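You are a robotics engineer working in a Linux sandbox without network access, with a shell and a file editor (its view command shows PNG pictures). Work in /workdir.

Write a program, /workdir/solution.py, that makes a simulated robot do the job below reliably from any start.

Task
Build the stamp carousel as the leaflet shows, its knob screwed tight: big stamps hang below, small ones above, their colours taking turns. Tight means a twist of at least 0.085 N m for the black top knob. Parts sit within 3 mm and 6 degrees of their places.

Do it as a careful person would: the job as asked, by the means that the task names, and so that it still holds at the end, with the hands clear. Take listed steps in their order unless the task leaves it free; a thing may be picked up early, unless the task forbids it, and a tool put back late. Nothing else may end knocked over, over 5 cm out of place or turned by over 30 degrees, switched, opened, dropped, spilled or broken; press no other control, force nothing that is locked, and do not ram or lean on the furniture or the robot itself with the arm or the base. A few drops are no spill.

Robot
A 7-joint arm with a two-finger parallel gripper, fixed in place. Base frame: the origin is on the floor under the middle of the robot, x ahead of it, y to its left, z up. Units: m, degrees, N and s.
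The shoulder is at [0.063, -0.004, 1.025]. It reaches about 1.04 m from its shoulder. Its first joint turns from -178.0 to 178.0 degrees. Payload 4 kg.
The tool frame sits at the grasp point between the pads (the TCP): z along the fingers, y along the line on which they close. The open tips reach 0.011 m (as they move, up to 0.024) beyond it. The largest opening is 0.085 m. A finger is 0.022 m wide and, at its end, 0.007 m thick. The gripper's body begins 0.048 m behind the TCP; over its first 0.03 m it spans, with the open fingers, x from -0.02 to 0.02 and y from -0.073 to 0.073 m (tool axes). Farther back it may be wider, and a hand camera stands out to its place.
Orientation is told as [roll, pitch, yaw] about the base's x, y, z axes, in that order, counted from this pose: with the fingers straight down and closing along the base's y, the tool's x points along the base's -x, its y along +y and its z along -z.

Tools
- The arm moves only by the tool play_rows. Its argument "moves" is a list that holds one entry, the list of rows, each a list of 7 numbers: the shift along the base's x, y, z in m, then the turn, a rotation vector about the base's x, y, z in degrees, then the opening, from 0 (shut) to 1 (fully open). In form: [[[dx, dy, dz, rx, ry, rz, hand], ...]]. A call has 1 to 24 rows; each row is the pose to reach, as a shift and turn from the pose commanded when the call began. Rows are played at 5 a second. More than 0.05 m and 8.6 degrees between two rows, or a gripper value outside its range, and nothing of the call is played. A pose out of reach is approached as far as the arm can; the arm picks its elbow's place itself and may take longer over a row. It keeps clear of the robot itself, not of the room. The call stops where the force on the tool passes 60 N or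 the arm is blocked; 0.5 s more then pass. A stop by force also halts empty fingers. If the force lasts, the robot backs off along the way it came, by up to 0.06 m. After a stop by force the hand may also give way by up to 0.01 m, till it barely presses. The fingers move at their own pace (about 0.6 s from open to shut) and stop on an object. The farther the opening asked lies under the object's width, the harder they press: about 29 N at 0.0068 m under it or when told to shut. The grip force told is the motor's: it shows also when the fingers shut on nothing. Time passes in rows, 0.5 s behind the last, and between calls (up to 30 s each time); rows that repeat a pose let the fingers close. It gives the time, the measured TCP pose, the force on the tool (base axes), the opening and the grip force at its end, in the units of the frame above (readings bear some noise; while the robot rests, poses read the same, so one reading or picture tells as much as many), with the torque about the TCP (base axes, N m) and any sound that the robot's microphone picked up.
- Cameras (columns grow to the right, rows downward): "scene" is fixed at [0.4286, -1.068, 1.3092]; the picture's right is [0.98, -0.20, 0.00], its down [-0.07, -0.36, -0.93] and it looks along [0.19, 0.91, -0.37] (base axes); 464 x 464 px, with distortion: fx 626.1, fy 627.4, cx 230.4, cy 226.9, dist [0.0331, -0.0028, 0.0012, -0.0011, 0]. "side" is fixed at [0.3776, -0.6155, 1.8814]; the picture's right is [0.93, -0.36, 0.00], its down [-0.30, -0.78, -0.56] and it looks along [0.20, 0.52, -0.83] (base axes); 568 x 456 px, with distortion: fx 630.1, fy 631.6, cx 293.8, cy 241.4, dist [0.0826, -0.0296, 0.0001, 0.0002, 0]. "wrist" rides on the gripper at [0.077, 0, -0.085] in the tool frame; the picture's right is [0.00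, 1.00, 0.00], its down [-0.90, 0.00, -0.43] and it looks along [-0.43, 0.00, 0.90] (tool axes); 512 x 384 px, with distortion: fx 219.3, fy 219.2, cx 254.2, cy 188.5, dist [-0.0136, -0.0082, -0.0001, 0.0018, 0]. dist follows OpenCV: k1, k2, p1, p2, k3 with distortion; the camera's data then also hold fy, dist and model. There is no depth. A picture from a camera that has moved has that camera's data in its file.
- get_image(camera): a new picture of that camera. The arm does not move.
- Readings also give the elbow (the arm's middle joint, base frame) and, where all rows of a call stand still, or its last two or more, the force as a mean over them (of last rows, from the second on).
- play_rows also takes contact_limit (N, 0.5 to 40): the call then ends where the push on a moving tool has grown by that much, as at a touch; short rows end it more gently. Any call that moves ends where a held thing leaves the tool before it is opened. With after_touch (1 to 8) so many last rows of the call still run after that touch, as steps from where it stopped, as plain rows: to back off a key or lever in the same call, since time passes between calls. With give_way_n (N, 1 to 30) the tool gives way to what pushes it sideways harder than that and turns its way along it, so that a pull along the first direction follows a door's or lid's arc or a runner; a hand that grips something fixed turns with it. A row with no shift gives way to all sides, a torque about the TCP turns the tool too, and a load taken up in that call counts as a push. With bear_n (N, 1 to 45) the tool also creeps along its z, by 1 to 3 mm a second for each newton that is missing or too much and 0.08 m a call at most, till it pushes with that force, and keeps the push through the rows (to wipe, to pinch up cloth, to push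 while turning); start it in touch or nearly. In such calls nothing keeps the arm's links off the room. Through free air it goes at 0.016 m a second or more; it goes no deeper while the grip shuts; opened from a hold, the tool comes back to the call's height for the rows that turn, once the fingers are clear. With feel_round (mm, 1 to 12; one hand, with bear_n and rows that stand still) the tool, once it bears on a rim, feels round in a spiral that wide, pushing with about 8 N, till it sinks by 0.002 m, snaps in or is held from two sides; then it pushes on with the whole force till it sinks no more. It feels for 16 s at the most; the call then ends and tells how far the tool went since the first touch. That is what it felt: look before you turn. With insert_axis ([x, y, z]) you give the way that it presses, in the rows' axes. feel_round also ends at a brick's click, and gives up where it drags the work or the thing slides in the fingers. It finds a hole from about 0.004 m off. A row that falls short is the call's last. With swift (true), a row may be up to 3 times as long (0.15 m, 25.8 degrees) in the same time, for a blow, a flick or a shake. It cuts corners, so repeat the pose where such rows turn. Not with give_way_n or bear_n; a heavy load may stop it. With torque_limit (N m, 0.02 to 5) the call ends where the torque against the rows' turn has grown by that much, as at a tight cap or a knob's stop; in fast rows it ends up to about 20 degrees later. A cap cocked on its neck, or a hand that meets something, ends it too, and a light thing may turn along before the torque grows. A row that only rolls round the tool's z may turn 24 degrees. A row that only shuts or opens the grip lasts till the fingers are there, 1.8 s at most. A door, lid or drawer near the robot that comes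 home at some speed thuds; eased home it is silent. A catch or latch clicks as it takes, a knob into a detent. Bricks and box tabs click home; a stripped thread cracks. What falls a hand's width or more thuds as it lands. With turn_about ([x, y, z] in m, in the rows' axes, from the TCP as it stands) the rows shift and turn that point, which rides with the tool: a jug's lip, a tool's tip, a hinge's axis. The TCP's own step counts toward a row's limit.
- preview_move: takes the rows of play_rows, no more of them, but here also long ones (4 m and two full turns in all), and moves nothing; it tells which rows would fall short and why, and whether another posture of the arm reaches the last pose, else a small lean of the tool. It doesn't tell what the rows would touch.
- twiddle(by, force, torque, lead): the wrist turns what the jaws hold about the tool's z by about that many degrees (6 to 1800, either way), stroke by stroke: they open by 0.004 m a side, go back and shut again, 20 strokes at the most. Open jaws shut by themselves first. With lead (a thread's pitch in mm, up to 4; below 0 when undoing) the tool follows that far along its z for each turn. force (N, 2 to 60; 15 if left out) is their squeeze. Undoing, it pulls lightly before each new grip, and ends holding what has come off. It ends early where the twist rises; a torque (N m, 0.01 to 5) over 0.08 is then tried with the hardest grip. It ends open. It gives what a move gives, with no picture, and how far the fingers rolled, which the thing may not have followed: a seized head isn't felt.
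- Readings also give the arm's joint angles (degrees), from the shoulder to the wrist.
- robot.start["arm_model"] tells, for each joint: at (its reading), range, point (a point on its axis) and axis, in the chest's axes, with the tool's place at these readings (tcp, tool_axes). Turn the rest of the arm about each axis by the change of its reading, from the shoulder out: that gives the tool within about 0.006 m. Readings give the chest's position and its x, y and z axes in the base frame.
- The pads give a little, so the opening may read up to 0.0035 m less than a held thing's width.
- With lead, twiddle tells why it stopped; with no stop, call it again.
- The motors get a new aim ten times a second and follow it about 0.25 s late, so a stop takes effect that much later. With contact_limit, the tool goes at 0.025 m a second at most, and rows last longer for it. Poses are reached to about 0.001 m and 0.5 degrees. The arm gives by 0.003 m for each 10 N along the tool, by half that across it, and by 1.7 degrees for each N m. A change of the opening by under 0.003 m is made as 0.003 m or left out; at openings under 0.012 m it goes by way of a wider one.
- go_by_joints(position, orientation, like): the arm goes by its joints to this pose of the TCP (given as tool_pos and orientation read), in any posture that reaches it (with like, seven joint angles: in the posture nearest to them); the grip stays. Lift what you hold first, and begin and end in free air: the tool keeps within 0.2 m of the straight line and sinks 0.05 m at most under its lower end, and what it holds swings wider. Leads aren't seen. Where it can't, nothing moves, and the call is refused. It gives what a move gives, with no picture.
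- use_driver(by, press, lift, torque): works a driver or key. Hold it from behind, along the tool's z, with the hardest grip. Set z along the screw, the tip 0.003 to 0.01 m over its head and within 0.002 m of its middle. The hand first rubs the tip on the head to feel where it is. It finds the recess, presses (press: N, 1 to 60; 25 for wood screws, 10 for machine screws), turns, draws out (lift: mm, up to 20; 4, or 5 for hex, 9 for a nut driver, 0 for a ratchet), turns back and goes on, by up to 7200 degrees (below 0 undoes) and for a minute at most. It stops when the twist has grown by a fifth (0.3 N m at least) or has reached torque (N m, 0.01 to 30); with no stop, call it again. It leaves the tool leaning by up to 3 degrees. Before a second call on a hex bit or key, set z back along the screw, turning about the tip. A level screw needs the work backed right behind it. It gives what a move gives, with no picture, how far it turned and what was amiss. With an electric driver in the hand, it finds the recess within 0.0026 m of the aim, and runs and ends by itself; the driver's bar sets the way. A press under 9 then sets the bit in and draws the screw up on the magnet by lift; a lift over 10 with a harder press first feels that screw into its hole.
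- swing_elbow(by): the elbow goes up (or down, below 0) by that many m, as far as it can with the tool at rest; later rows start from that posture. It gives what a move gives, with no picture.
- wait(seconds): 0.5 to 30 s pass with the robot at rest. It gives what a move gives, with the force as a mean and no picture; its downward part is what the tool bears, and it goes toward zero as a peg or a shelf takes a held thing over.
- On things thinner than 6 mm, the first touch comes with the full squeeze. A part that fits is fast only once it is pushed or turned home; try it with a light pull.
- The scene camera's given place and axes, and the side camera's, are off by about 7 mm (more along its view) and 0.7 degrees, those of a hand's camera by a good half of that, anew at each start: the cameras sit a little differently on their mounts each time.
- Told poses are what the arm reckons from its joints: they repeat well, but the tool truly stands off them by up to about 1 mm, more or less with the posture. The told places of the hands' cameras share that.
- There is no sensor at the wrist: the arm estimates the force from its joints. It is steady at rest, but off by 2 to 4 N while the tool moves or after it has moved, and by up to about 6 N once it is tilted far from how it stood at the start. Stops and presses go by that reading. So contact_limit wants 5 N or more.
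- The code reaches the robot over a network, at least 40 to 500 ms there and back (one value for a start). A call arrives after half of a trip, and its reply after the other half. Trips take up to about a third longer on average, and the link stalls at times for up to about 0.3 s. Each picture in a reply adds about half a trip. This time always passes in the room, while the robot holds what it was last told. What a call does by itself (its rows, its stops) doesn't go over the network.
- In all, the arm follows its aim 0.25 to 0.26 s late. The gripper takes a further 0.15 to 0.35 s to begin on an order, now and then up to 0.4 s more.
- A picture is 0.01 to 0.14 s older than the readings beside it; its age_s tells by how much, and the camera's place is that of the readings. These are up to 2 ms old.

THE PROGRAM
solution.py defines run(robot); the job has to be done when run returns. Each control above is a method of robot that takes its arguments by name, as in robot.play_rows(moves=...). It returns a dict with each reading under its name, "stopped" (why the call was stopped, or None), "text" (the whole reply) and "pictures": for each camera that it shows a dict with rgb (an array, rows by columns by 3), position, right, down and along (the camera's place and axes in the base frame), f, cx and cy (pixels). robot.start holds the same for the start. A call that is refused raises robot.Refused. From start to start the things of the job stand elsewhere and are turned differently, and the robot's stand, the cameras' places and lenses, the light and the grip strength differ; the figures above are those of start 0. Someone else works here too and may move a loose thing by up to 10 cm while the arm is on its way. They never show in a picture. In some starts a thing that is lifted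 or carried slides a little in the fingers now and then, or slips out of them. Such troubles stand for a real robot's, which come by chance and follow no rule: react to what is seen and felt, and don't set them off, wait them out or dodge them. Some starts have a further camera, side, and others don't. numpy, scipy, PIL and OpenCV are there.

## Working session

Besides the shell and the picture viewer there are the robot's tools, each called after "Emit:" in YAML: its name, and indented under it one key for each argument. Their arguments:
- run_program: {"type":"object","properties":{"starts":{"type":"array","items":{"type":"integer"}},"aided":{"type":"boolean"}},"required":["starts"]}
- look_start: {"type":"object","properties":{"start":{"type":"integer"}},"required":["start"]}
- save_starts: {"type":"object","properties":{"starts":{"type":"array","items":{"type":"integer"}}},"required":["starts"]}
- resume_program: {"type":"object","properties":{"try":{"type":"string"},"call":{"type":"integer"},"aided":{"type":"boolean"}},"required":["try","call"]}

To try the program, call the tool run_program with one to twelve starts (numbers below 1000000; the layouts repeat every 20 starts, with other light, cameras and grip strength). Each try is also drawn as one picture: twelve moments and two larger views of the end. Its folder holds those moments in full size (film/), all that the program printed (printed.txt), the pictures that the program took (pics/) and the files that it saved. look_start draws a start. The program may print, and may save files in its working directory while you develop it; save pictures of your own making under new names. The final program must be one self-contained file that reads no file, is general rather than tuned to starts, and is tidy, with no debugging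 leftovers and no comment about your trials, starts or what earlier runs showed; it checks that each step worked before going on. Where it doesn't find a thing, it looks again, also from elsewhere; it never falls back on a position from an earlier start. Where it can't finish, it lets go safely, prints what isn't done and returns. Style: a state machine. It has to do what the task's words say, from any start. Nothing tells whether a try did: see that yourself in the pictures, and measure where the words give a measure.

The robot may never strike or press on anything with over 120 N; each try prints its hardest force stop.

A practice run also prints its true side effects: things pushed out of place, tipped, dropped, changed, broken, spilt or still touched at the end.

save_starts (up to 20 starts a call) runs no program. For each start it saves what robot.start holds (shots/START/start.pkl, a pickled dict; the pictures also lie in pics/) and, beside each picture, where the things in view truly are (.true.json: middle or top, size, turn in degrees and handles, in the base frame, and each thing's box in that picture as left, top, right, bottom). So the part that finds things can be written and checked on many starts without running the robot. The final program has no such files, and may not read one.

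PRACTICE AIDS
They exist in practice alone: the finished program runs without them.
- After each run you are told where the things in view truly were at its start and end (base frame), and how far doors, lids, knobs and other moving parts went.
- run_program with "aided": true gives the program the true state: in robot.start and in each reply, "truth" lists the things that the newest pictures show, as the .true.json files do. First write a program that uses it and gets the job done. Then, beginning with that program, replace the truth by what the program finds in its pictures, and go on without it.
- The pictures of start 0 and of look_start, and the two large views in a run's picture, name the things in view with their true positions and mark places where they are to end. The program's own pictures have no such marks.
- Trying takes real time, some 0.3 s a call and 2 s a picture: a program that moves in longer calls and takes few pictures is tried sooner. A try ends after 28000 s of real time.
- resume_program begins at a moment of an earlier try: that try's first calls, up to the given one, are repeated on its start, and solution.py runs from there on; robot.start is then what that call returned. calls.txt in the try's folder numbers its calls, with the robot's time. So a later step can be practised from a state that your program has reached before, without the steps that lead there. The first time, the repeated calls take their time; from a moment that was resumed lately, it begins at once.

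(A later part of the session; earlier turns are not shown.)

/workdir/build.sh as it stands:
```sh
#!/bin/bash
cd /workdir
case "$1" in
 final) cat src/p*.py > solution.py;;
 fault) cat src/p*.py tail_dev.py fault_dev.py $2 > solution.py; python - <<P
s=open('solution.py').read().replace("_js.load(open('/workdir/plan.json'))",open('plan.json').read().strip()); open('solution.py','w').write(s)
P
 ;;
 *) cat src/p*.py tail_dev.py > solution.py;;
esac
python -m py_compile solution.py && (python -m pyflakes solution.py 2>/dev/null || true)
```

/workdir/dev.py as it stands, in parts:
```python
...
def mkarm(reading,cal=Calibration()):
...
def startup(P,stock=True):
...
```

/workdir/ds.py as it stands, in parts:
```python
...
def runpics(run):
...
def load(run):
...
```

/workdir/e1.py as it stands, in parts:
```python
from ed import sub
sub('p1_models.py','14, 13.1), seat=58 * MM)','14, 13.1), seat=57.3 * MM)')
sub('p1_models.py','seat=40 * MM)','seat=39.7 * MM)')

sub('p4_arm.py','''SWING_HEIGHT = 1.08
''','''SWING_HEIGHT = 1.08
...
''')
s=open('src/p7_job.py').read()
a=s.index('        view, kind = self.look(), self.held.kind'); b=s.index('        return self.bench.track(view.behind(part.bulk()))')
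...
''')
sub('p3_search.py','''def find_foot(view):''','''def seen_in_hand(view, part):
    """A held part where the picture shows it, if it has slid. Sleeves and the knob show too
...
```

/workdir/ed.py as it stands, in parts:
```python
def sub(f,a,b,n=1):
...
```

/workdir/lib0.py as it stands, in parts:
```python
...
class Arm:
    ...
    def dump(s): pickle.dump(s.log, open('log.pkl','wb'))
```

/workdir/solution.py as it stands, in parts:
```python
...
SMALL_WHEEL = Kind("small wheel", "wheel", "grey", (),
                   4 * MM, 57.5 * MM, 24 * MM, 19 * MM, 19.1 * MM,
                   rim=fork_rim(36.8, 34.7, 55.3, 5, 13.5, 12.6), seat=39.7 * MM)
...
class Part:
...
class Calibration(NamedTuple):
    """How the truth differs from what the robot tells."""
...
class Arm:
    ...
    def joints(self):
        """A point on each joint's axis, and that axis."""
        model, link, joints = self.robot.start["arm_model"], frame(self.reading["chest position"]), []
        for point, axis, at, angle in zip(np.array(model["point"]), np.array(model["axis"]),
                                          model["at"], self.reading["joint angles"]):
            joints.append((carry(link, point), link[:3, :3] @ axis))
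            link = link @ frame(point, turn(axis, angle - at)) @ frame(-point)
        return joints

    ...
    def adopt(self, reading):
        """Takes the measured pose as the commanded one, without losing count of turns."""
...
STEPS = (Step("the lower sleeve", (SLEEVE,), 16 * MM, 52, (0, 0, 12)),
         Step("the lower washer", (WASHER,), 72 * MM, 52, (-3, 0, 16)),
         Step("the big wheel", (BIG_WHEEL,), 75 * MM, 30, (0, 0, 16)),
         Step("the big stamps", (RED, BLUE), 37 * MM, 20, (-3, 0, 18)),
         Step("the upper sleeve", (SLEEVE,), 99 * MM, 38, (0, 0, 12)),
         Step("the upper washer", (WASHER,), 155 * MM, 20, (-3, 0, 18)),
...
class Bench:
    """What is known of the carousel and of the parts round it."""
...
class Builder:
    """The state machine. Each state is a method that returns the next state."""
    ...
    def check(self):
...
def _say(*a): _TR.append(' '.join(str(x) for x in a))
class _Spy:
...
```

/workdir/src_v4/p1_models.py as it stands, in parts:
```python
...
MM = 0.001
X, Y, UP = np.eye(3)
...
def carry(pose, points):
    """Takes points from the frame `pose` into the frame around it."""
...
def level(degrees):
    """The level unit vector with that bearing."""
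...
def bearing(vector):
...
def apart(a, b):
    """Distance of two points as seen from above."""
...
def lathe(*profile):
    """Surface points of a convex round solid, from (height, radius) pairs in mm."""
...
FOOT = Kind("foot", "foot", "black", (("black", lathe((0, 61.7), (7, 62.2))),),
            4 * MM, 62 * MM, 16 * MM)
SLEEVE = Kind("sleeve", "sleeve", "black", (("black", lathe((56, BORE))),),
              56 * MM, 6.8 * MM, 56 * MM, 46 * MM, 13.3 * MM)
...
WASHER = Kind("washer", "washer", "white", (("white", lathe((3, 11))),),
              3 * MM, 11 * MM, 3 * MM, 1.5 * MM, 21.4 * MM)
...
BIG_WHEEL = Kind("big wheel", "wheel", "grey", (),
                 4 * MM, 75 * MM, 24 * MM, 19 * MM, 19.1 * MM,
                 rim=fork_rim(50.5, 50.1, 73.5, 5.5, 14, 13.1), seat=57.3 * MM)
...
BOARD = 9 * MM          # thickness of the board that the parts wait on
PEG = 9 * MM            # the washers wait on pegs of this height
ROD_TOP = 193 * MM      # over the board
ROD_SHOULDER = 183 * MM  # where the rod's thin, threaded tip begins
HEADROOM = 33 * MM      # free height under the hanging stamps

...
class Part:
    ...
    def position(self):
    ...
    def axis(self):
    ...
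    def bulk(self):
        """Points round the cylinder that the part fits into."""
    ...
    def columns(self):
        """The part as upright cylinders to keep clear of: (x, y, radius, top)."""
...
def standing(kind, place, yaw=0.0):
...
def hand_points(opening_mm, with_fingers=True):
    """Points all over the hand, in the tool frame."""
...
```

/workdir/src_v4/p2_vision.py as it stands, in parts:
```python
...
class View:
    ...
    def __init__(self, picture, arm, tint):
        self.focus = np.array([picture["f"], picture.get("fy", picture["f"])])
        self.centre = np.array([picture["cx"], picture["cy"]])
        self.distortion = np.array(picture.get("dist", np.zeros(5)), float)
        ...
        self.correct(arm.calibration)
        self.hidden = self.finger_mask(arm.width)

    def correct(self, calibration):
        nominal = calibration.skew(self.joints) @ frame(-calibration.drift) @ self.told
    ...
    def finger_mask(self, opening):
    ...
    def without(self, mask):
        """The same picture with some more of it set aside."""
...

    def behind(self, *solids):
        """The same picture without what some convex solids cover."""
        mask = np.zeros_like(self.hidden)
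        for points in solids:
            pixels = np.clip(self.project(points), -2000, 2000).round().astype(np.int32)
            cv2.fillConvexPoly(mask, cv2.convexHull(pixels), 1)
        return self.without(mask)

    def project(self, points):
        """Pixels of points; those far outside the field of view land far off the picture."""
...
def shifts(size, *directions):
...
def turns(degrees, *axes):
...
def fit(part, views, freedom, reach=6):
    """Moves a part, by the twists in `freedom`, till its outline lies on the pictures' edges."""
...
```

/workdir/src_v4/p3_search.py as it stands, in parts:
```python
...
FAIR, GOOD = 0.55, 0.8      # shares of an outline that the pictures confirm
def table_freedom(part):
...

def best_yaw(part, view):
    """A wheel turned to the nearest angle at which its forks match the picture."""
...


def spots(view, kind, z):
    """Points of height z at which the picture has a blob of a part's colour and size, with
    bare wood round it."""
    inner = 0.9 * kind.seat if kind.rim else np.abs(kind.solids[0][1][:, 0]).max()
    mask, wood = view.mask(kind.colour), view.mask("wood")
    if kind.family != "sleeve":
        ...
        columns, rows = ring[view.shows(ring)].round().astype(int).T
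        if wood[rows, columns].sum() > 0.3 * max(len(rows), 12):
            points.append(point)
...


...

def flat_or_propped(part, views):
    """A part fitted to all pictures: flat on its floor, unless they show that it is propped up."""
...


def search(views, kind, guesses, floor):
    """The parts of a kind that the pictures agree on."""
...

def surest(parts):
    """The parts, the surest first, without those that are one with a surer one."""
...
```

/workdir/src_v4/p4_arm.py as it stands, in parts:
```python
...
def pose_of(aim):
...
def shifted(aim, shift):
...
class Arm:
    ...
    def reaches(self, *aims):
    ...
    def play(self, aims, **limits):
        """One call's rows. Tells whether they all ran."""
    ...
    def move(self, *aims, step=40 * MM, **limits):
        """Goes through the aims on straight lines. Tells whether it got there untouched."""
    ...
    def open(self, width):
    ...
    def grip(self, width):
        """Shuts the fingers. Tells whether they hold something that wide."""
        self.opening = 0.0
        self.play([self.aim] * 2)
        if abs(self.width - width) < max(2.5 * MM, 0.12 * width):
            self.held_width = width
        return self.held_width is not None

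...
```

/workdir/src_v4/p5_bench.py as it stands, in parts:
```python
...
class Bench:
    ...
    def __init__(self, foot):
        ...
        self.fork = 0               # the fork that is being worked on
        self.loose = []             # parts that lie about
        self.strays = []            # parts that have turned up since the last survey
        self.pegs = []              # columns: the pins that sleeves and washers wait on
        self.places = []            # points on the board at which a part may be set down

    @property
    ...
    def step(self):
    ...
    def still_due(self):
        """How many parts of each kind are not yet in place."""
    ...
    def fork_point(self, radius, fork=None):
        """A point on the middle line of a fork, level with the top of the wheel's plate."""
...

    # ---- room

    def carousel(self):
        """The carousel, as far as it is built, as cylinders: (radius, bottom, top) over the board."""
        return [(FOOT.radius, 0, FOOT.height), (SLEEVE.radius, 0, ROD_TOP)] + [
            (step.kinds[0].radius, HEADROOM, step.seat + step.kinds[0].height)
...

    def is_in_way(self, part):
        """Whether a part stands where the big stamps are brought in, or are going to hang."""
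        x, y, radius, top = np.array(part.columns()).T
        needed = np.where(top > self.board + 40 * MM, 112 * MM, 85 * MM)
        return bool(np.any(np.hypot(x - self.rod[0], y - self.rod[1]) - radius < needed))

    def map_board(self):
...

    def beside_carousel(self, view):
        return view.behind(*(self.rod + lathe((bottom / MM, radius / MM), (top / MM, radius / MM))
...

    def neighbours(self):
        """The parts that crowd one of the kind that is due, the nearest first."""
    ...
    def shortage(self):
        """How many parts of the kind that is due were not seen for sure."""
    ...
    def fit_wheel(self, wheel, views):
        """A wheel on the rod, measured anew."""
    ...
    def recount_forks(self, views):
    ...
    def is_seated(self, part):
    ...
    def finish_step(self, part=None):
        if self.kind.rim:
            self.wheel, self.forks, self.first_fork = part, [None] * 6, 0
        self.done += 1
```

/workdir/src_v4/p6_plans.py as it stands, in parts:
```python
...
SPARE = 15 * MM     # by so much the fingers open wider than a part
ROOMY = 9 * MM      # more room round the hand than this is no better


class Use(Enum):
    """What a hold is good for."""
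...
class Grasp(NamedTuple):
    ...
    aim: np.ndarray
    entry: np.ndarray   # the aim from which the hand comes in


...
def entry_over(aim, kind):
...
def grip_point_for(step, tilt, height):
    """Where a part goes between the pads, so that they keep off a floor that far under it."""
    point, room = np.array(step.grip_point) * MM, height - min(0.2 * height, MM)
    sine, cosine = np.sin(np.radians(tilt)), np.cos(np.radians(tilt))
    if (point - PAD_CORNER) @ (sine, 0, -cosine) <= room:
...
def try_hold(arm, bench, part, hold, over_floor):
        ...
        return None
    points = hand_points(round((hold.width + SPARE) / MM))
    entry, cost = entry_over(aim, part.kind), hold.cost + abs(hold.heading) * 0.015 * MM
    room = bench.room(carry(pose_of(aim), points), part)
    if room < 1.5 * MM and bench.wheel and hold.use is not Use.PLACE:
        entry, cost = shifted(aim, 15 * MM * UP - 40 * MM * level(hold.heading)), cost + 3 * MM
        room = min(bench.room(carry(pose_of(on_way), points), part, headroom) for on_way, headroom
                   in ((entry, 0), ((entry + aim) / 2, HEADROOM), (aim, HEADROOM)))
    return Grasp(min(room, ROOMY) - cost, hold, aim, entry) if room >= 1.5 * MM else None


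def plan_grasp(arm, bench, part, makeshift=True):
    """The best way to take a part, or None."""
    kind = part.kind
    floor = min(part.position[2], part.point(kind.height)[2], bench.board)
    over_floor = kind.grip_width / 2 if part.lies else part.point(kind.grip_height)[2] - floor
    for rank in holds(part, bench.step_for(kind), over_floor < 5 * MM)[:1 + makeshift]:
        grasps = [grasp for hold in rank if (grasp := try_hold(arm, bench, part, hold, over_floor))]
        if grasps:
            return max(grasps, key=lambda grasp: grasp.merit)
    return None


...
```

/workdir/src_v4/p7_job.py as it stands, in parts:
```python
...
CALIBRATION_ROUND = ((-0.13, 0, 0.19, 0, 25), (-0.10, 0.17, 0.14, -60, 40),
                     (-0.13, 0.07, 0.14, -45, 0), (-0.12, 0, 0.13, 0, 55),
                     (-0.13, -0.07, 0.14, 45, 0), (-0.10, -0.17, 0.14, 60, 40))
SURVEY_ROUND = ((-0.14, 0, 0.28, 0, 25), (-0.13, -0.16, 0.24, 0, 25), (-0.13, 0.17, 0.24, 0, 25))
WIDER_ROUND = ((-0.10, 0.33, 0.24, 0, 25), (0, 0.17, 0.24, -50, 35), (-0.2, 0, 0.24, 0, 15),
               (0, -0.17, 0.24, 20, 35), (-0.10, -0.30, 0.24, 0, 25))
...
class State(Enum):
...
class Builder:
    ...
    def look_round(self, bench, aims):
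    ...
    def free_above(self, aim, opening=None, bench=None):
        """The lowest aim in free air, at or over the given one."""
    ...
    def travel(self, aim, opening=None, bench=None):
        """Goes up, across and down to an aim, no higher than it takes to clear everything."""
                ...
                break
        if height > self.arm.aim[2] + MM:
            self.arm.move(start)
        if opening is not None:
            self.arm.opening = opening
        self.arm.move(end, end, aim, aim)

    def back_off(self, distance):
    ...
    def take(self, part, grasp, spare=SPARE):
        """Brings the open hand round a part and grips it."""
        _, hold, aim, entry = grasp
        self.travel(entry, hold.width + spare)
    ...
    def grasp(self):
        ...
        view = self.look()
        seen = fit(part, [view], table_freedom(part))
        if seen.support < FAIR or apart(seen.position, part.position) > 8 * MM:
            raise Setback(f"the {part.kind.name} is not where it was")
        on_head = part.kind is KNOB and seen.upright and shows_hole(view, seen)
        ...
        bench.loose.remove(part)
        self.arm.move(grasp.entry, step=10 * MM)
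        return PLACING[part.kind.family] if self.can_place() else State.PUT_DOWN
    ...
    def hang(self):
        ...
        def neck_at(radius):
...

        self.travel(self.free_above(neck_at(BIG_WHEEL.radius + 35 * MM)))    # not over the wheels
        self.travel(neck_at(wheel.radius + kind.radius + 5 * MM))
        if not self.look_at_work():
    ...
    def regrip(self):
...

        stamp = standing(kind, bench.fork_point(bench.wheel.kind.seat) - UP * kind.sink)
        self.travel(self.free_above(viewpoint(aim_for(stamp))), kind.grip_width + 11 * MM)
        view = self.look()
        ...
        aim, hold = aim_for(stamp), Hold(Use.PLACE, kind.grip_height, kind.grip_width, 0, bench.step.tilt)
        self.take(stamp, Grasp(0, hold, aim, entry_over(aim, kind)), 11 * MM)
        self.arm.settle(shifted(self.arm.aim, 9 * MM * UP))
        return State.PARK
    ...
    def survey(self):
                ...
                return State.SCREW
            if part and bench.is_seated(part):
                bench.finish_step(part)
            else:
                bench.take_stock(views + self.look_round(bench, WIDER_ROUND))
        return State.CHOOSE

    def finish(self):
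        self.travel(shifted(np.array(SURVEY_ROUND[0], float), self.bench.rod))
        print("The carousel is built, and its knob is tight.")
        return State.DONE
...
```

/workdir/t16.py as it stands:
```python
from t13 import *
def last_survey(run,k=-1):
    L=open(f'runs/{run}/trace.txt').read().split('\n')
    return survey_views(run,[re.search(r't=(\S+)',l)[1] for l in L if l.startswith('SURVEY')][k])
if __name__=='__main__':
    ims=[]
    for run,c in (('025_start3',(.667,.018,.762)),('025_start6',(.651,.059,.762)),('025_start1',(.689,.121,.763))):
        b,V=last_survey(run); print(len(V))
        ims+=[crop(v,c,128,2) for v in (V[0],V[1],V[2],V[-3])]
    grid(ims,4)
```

```bash
cd /workdir; python - <<'E'
import pickle,re,numpy as np
for i in (4,5,6,7,9):
    run=f'025_start{i}'; C=pickle.load(open(f'runs/{run}/calls.pkl','rb')); L=open(f'runs/{run}/trace.txt').read().split('\n')
    for l in L:
        m=re.match(r'AFTER t=(\S+).*(joint has|stopped short)',l)
        if m:
            k=next(k for k,c in enumerate(C) if isinstance(c[2],dict) and c[2].get('time_s')==float(m[1]) and 'tool_pos' in c[2]); x=C[k][2]
            t=re.search(r'[^\n]*out of reach[^\n]*',x['text'])
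            print(i,k,m[2],np.round(x['tool_pos'],3),np.round(x['orientation']),'j',np.round(x['joint angles']).astype(int),'want',np.round(C[k][1]['moves'][0][-1][:6],2),(x['stopped'] or '')[:50],t and t[0][:110])
E
```

```text
4 41 stopped short [0.652 0.033 0.784] [   1.   31. -158.] j [-15  46 -18 107 -68   1  96] want [ 0.  0.  0.  0. -0. -0.]  None
4 43 stopped short [0.649 0.035 0.834] [  -0.   30. -158.] j [ -2  38   2 106 -60  16  81] want [-0.    0.    0.06  0.    0.    0.  ]  None
4 58 stopped short [0.655 0.021 0.78 ] [   0.   30. -146.] j [-21  49 -20 101 -29  11  72] want [-0.  0. -0.  0.  0.  0.] stopped in row 2: the held thing left the tool; th None
4 644 joint has [0.541 0.137 0.933] [   0.   45. -116.] j [ -38  104 -134  113  -88  -91  176] want [ -0.13   0.09  -0.13  13.76 -22.04  63.17]  out of reach, approached as far as the arm can: row 12 (row 12: joint 7 at its end (1 is at the shoulder); sho
5 53 joint has [0.612 0.128 0.986] [   0.   42. -123.] j [ -39   90 -124   99  -93  -82  176] want [ 3.000e-02 -1.500e-01 -1.400e-01  2.108e+01 -2.114e+01  8.825e+01]  out of reach, approached as far as the arm can: row 8 (row 8: joint 7 at its end (1 is at the shoulder); short
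6 81 joint has [0.636 0.004 0.848] [   0.   30. -136.] j [ -49   91 -106   98  -88  -76  175] want [-7.000e-02  1.200e-01 -1.000e-02  3.413e+01 -4.405e+01  6.943e+01]  out of reach, approached as far as the arm can: row 8 (row 8: joint 7 at its end (1 is at the shoulder); short
7 85 joint has [0.612 0.086 0.984] [  -0.   44. -127.] j [ -45   90 -124  101  -94  -79  175] want [ 2.000e-02 -1.500e-01 -1.500e-01  1.767e+01 -2.301e+01  7.351e+01]  out of reach, approached as far as the arm can: row 8 (row 8: joint 7 at its end (1 is at the shoulder); short
9 71 joint has [0.605 0.17  0.983] [  0.  33. 154.] j [  63   89  135   94   92 -102 -176] want [ 4.000e-02 -2.000e-01 -1.500e-01 -2.108e+01 -2.112e+01 -8.819e+01]  out of reach, approached as far as the arm can: row 4 (row 4: joint 7 at its end (1 is at the shoulder); short
9 291 joint has [0.678 0.053 0.962] [  0.  30. 146.] j [  51   82  119   86   95  -90 -176] want [-2.000e-02 -2.000e-02 -0.000e+00  4.476e+01  1.201e+01 -1.441e+02]  out of reach, approached as far as the arm can: row 5 (row 5: joint 7 at its end (1 is at the shoulder); short
9 411 stopped short [0.559 0.19  0.771] [  -0.   -0. -180.] j [ 25  48   8  88  -9  45 -14] want [-0.  0.  0.  0.  0.  0.] stopped in row 2: the held thing left the tool; th None
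```

```bash
cd /workdir; cat > e2.py <<'E'
from ed import sub
import re
sub('p1_models.py','''HEADROOM = 33 * MM ''','''FOOT_RIM = 7 * MM       # height of the foot's edge
HEADROOM = 33 * MM ''')
V='p2_vision.py'
sub(V,'''        self.hidden = self.finger_mask(arm.width)
''','''        self.hidden = self.finger_mask(arm.width)
        self.ground = np.zeros_like(self.hidden)    # what parts may lie on, other than wood
''')
sub(V,'''    def behind(self, *solids):
        """The same picture without what some convex solids cover."""
        mask = np.zeros_like(self.hidden)
        for points in solids:
            pixels = np.clip(self.project(points), -2000, 2000).round().astype(np.int32)
            cv2.fillConvexPoly(mask, cv2.convexHull(pixels), 1)
        return self.without(mask)
''','''    def covered_by(self, *solids):
        mask = np.zeros_like(self.hidden)
        for points in solids:
            pixels = np.clip(self.project(points), -2000, 2000).round().astype(np.int32)
            cv2.fillConvexPoly(mask, cv2.convexHull(pixels), 1)
        return mask

    def behind(self, *solids):
        """The same picture without what some convex solids cover."""
        return self.without(self.covered_by(*solids))
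''')
S='p3_search.py'
sub(S,'''    bare wood round it."""''','''    bare ground round it."""''')
sub(S,'''mask, wood = view.mask(kind.colour), view.mask("wood")''','''mask, ground = view.mask(kind.colour), view.mask("wood") | view.ground''')
sub(S,'''if wood[rows, columns]''','''if ground[rows, columns]''')
s=open('src/'+S).read(); a=s.index('def flat_or_propped'); b=s.index('def surest')
s=s[:a]+'''def search(views, kind, guesses, floor, is_likely=bool, freedom=table_freedom):
    """The parts of a kind that the pictures agree on."""
    found = []
    for view in views:
        for guess in filter(is_likely, guesses(view, kind, floor)):
            if all(apart(guess.position, part.position) > 5 * MM for part in found):
                part = fit(guess, [view], freedom(guess))
                if part.support > FAIR:
                    found.append(fit(part, views, freedom(guess), 4))
    return [part for part in found if part.support > FAIR]


'''+s[b:]
open('src/'+S,'w').write(s)
sub(S,'''def best_yaw(''','''def propped_freedom(part):
    return table_freedom(part) + shifts(3 * MM, UP) + (turns(4, X, Y) if part.kind.rim or part.lies else [])


def best_yaw(''')
A='p4_arm.py'
sub(A,'''        """Shuts the fingers. Tells whether they hold something that wide."""
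        self.opening = 0.0
        self.play([self.aim] * 2)
        if abs(self.width - width) < max(2.5 * MM, 0.12 * width):
            self.held_width = width
''','''        """Shuts the fingers, gently at first. Tells whether they hold something that wide."""
        tolerance = max(3 * MM, 0.12 * width)
        for self.opening in (width - tolerance, 0.0):
            self.play([self.aim] * 2)
            if self.reading["finger_force"] < 5:
                break
        if self.opening == 0 and abs(self.width - width) < tolerance:
            self.held_width = width
''')
B='p5_bench.py'
sub(B,'''        self.loose = []             # parts that lie about
''','''        self.built = []             # the wheels on the rod, and the stamps of finished steps
        self.loose = []             # parts that lie about
''')
sub(B,'''        self.places = []            # points on the board at which a part may be set down
''','''        self.places = []            # points that are surely on the board
''')
sub(B,'''    # ---- room
''','''    def hanging(self):
        """The stamps in the top wheel."""
        return [standing(kind, self.fork_point(self.wheel.kind.seat, fork) - UP * kind.sink)
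                for fork, kind in enumerate(self.forks) if kind]

    # ---- room
''')
sub(B,'''        return [(FOOT.radius, 0, FOOT.height), (SLEEVE.radius, 0, ROD_TOP)] + [''','''        return [(FOOT.radius, 0, FOOT_RIM), (25 * MM, 0, FOOT.height), (SLEEVE.radius, 0, ROD_TOP)] + [''')
sub(B,'''    def is_in_way(self, part):
        """Whether a part stands where the big stamps are brought in, or are going to hang."""
        x, y, radius, top = np.array(part.columns()).T
        needed = np.where(top > self.board + 40 * MM, 112 * MM, 85 * MM)
        return bool(np.any(np.hypot(x - self.rod[0], y - self.rod[1]) - radius < needed))
''','''    def from_rod(self, part):
        """How near a part comes to the rod's axis."""
        return min(apart(column, self.rod) - column[2] for column in part.columns())

    def is_in_way(self, part):
        """Whether a part stands where the big stamps are brought in, or are going to hang."""
        is_tall = part.upright and part.kind.height > 40 * MM
        return self.from_rod(part) < (112 if is_tall else 85) * MM

    def is_on_foot(self, part):
        return self.from_rod(part) < FOOT.radius - 0.8 * min(part.kind.radius, 15 * MM)

    def may_be_off_board(self, part):
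        return all(apart(part.position, place) > 25 * MM for place in self.places)
''')
s=open('src/'+B).read(); a=s.index('    def beside_carousel'); b=s.index('    def neighbours')
s=s[:a]+'''    def beside_carousel(self, view, kind):
        """A picture in which to look for a kind of part: without the carousel, but for its foot
        if the part shows well on it."""
        rod = self.rod + lathe((0, 10), (ROD_TOP / MM, 5))
        view = view.behind(rod, *(part.bulk() for part in self.built + self.hanging()))
        view.ground = view.covered_by(standing(FOOT, self.rod).bulk())
        return view.without(view.ground) if kind.colour == "black" else view

    def find(self, views, kind, count):
        """Up to so many loose parts of a kind: on the board, or else off it or on the foot."""
        views = [self.beside_carousel(view, kind) for view in views]
        floors = [(self.board + PEG,)] * (kind is WASHER) + [
            (self.board,), (self.board - BOARD, self.may_be_off_board),
            (self.board + FOOT_RIM, self.is_on_foot, propped_freedom)]
        postures = [standing_guesses] + [lying_guesses] * (not kind.rim and kind is not WASHER)
        found = []
        for floor, guesses in itertools.product(floors, postures):
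            found = surest(found + search(views, kind, guesses, *floor))
            if kind is SLEEVE:      # behind the carousel, the leaflet's print looks like bores
                found = [part for part in found if part.lies or part.position[0] < self.rod[0] + 0.12]
            if sum(part.support > 0.85 for part in found) >= count:
                break
        return found[:count]

    def take_stock(self, views):
        self.loose = [part for kind, count in self.still_due().items() for part in self.find(views, kind, count)]
        self.strays = []

    def notice_strays(self, view, near):
        """Notes parts that a picture shows round a point, where none was known."""
        view = view.behind(*(part.bulk() for part in self.loose + self.strays))
        self.strays += [part for kind in self.still_due() for part in self.find([view], kind, 1)
                        if part.support > GOOD and apart(part.position, near) < 0.15]

'''+s[b:]
open('src/'+B,'w').write(s)
sub(B,'''            self.wheel, self.forks, self.first_fork = part, [None] * 6, 0
''','''            self.built += self.hanging() + [part]
            self.wheel, self.forks, self.first_fork = part, [None] * 6, 0
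''')
sub(B,'''# the wheels on the rod, and the stamps of finished steps''','''# the wheels on the rod, and the stamps in the lower one''')
P='p6_plans.py'
sub(P,'''    entry: np.ndarray   # the aim from which the hand comes in
''','''    entry: np.ndarray   # the aim from which the hand comes in ...
    way_out: np.ndarray  # ... and that to which it takes the part
''')
sub(P,'''    """Where a part goes between the pads, so that they keep off a floor that far under it."""
    point, room = np.array(step.grip_point) * MM, height - min(0.2 * height, MM)
''','''    """Where a part goes between the pads, so that they keep off a floor that far under it or,
    for a flat part, just brush it."""
    point, room = np.array(step.grip_point) * MM, height - np.clip(height - 2.5 * MM, -MM, MM)
''')
s=open('src/'+P).read(); a=s.index('    points = hand_points(round((hold.width + SPARE) / MM))\n    entry'); b=s.index('def plan_grasp')
s=s[:a]+'''    points = hand_points(round((hold.width + SPARE) / MM))

    def room_at(on_way, headroom=0.0):
        return bench.room(carry(pose_of(on_way), points), part, headroom)

    def room_toward(end):
        return min(room_at(aim, HEADROOM), room_at((aim + end) / 2, HEADROOM), room_at(end))

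    entry = way_out = entry_over(aim, part.kind)
    room, cost = room_at(aim), hold.cost + abs(hold.heading) * 0.015 * MM
    if room < TIGHTEST and bench.wheel and hold.use is not Use.PLACE:
        entry = way_out = shifted(aim, 15 * MM * UP - 40 * MM * level(hold.heading))
        room, cost = room_toward(entry), cost + 3 * MM
    if room >= TIGHTEST and bench.wheel and bench.from_rod(part) < BIG_WHEEL.radius:
        outward = level(bearing(part.point(part.kind.height / 2) - bench.rod))
        way_out = shifted(aim, 15 * MM * UP + (BIG_WHEEL.radius + 15 * MM - bench.from_rod(part)) * outward)
        room = min(room, room_toward(way_out)) if arm.reaches(way_out) else 0.0
    return Grasp(min(room, ROOMY) - cost, hold, aim, entry, way_out) if room >= TIGHTEST else None


'''+s[b:]
open('src/'+P,'w').write(s)
sub(P,'''ROOMY = 9 * MM      # more room round the hand than this is no better
''','''TIGHTEST = 1.5 * MM  # the least room round the hand ...
ROOMY = 9 * MM      # ... and that beyond which more is no better
''')
sub(P,'''    floor = min(part.position[2], part.point(kind.height)[2], bench.board)
''','''    floor = min(part.position[2], part.point(kind.height)[2], np.inf if bench.is_on_foot(part) else bench.board)
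''')
J='p7_job.py'
sub(J,'''WIDER_ROUND = (''','''LOW_ROUND = CALIBRATION_ROUND[1::2]     # these see under the wheels
WIDER_ROUND = (''')
sub(J,'''        if height > self.arm.aim[2] + MM:
            self.arm.move(start)
        if opening is not None:
            self.arm.opening = opening
        self.arm.move(end, end, aim, aim)
''','''        step = (20 if self.held else 40) * MM
        if height > self.arm.aim[2] + MM:
            self.arm.move(start, step=step)
        if opening is not None:
            self.arm.opening = opening
        self.arm.move(end, end, aim, aim, step=step)
''')
sub(J,'''_, hold, aim, entry = grasp''','''_, hold, aim, entry, _ = grasp''')
sub(J,'''        seen = fit(part, [view], table_freedom(part))
        if seen.support < FAIR or apart(seen.position, part.position) > 8 * MM:
''','''        seen = fit(part, [bench.beside_carousel(view, part.kind)], table_freedom(part))
        if seen.in_view < 10 and bench.from_rod(part) < BIG_WHEEL.radius:       # the wheels hide it
            seen = part
        if seen.support < FAIR or apart(seen.position, part.position) > 8 * MM:
''')
sub(J,'''self.arm.move(grasp.entry, step=10 * MM)''','''self.arm.move(grasp.way_out, step=10 * MM)''')
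sub(J,'''        self.take(stamp, Grasp(0, hold, aim, entry_over(aim, kind)), 11 * MM)
''','''        self.take(stamp, Grasp(0, hold, aim, entry_over(aim, kind), aim), 11 * MM)
''')
sub(J,'''        stamp = standing(kind, bench.fork_point(bench.wheel.kind.seat) - UP * kind.sink)
        self.travel(self.free_above(viewpoint''','''        stamp = standing(kind, bench.fork_point(bench.wheel.kind.seat) - UP * kind.sink)
        self.travel(self.free_above(viewpoint''')
sub(J,'''        self.travel(self.free_above(neck_at(BIG_WHEEL.radius + 35 * MM)))    # not over the wheels
''','''        outside = neck_at(BIG_WHEEL.radius + 45 * MM)       # the stamp stays low, and off the wheels
        self.travel(self.free_above(shifted(outside, UP * (self.arm.aim[2] - outside[2]))))
''')
sub(J,'''            if part and bench.is_seated(part):
                bench.finish_step(part)
            else:
                bench.take_stock(views + self.look_round(bench, WIDER_ROUND))
        return State.CHOOSE
''','''            if part and bench.is_seated(part):
                bench.finish_step(part)
                return State.CHOOSE
        for more in (LOW_ROUND, WIDER_ROUND):
            if bench.shortage() > 0:
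                views += self.look_round(bench, more)
                bench.take_stock(views)
        return State.CHOOSE
''')
E
python e2.py && ./build.sh dev
cat > t18.py <<'E'
from t16 import *
def stock(run,k,kinds=None):
    b,V=last_survey(run,k); b0=startup(runpics(run)); b.pegs,b.places=b0.pegs,b0.places
    if b.done>2:
        w=b.fit_wheel(standing(BIG_WHEEL,b.rod+UP*.075),V[:3]); d=b.done; b.done=2; b.finish_step(w); b.recount_forks(V[:3]); b.done=d
    t=time.time(); b.take_stock(V); print(run,'stock %.1fs'%(time.time()-t),len(b.loose),sum(b.still_due().values()))
    arm=mkarm(runpics(run)[1][1],b.cal)
    for p in b.loose:
        if p.lies or b.is_in_way(p) or p.support<.8:
            g=plan_grasp(arm,b,p); print('  ',p.kind.name,(p.point(p.kind.height/2)*1000).round(),np.round(p.axis,2),'sup %.2f'%p.support,g and (round(g.merit*1000,1),g.hold.use.name,np.round(g.hold[1:5],3).tolist(),((g.entry-g.aim)[:3]*1000).round(),((g.way_out-g.aim)[:3]*1000).round()))
    return b,V
if __name__=='__main__':
    for i in (3,6,1,7): stock(f'025_start{i}',-1)
E
python t18.py
```

```text
025_start3 stock 7.6s 11 12
   big blue stamp [657. 135. 756.] [-0.71 -0.7  -0.07] sup 0.91 (2.1, 'TURN_UP', [0.05, 0.02, 44.413, 55.0], array([ 0.,  0., 22.]), array([ 0.,  0., 22.]))
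   sleeve [587. -50. 773.] [0. 0. 1.] sup 0.69 (np.float64(9.0), 'PLACE', [0.046, 0.013, 0.0, 38.0], array([ 0.,  0., 24.]), array([ 0.,  0., 24.]))
025_start6 stock 9.1s 12 12
   big red stamp [670.  24. 765.] [-0.26  0.96 -0.08] sup 0.65 None
   sleeve [556. 156. 751.] [-1. -0. -0.] sup 0.68 (9.0, 'TURN_UP', [0.046, 0.013, 0.175, 45.0], array([ 0.,  0., 24.]), array([ 0.,  0., 24.]))
025_start1 stock 12.5s 16 17
   big wheel [689. 120. 764.] [0.01 0.1  1.  ] sup 0.96 (np.float64(8.3), 'PLACE', [0.019, 0.019, -45.0, 30.0], array([ 0.,  0., 20.]), array([ 0.,  0., 20.]))
   sleeve [539.  59. 751.] [-0.36 -0.93 -0.  ] sup 0.63 (8.0, 'TURN_UP', [0.046, 0.013, 68.863, 55.0], array([ 0.,  0., 24.]), array([ 0.,  0., 24.]))
025_start7 stock 1.7s 9 9
   washer [655.  18. 746.] [0. 0. 1.] sup 1.00 (-19.2, 'SHIFT', [0.002, 0.021, 0.0, 60.0], array([-40.,   0.,  15.]), array([-30.,  -1.,  15.]))
```

```bash
cd /workdir; cat > mkresume.py <<'E'
"""mkresume.py run k n [extra.py]: dev build that takes over at the k-th SURVEY of a run and stops after n parts; prints the call to resume from"""
import sys,base64,subprocess
from t16 import *
run,k,n=sys.argv[1],int(sys.argv[2]),int(sys.argv[3])
b,V=last_survey(run,k); b0=startup(runpics(run)); L=open(f'runs/{run}/trace.txt').read().split('\n')
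t0=float([re.search(r't=(\S+)',l)[1] for l in L if l.startswith('SURVEY')][k]); C=pickle.load(open(f'runs/{run}/calls.pkl','rb'))
call=next(i for i,c in enumerate(C) if isinstance(c[2],dict) and c[2].get('time_s')==t0 and 'tool_pos' in c[2])
wheels=[]
for j,kind in ((2,BIG_WHEEL),(6,SMALL_WHEEL)):
    if b.done>j:
        d=b.done; b.done=j; b.finish_step(b.fit_wheel(standing(kind,b.rod+UP*STEPS[j].seat),V[:3])); b.recount_forks(V[:3]); b.done=d
        wheels.append((j,b.wheel.pose,[f and STEPS[j+1].kinds.index(f)+1 for f in b.forks],b.first_fork))
data=dict(model=C[0][2]['arm_model'],cal=tuple(b.cal),tint=b.tint,rod=b.rod,yaw=b0.yaw,done=b.done,pegs=b0.pegs,places=b0.places,wheels=wheels)
tail=f'''
import base64 as _b64
def _resumed(robot):
    d = _pk.loads(_b64.b64decode({base64.b64encode(pickle.dumps(data))!r}))
    spy = _Spy(robot); spy.start = dict(robot.start, arm_model=d['model'])
    B = Builder(spy); B.arm.calibration = Calibration(*d['cal']); B.tint = d['tint']; B.arm.adopt(B.arm.reading)
    b = B.bench = Bench(standing(FOOT, d['rod'])); b.yaw, b.pegs, b.places = d['yaw'], d['pegs'], d['places']
    for j, pose, forks, first in d['wheels']:
        b.done = j; b.finish_step(Part(STEPS[j].kinds[0], pose)); b.forks = [f and STEPS[j + 1].kinds[f - 1] for f in forks]; b.first_fork = first
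    b.done = d['done']; B.setbacks = 1; B.start = lambda: State.SURVEY; left = [{n}]; check = B.check
    def chk():
        s = check(); left[0] -= B.setbacks == 0
        return s if left[0] else State.DONE
    B.check = chk
    return B
def run(robot):
    try: _resumed(robot).run()
    except Exception:
        _say(_tb.format_exc()); raise
    finally:
        open('trace.txt', 'w').write('\\n'.join(_TR) + '\\n'); _pk.dump(_CALLS, open('calls.pkl', 'wb'))
'''
subprocess.run(['./build.sh','dev']); open('solution.py','a').write(tail+(open(sys.argv[4]).read() if len(sys.argv)>4 else ''))
print('resume',run,'call',call,'t',t0,[w[2] for w in wheels]); print([l for l in open(f'runs/{run}/calls.txt') if l.split() and l.split()[0].rstrip(':.')==str(call)][:1])
E
grep -n "^SURVEY" runs/025_start3/trace.txt | head -6; python mkresume.py 025_start3 3 2 | cut -c1-200
```

```text
23:SURVEY t=48.0 step=0 fork=0
83:SURVEY t=140.6 step=2 fork=0
144:SURVEY t=226.2 step=3 fork=5
217:SURVEY t=308.9 step=3 fork=4
300:SURVEY t=401.6 step=3 fork=2
335:SURVEY t=438.5 step=3 fork=2
resume 025_start3 call 197 t 308.9 [[None, None, None, None, 2, 1]]
['197 308.9 s play_rows\n']
```

```bash
cd /workdir && ls && wc -l src/*.py && cat build.sh
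```

```text
__pycache__
arm2.py
build.sh
cal.pkl
cal0.py
cal_ref.pkl
dev.py
drops.py
ds.py
e1.py
e2.py
ed.py
exp1.py
exp10.py
exp2.py
exp3.py
exp4.py
exp5.py
exp6.py
exp7.py
exp8.py
exp9.py
fault_dev.py
lib0.py
m0.npy
mkresume.py
pics
plan.json
runs
shapefit.py
shots
slid.pkl
slides.py
solution.py
src
src_v1
src_v2
src_v3
src_v4
start0
stats.py
sum.sh
t.py
t10.py
t11.py
t12.py
t13.py
t14.py
t15.py
t16.py
t17.py
t18.py
t2.py
t3.py
t4.py
t5.py
t6.py
t7.py
t8.py
t9.py
tail_dev.py
tr.sh
util.py
v
  315 src/p1_models.py
  249 src/p2_vision.py
  165 src/p3_search.py
  210 src/p4_arm.py
  232 src/p5_bench.py
  154 src/p6_plans.py
  505 src/p7_job.py
 1830 total
#!/bin/bash
cd /workdir
case "$1" in
 final) cat src/p*.py > solution.py;;
 fault) cat src/p*.py tail_dev.py fault_dev.py $2 > solution.py; python - <<P
s=open('solution.py').read().replace("_js.load(open('/workdir/plan.json'))",open('plan.json').read().strip()); open('solution.py','w').write(s)
P
 ;;
 *) cat src/p*.py tail_dev.py > solution.py;;
esac
python -m py_compile solution.py && (python -m pyflakes solution.py 2>/dev/null || true)
```

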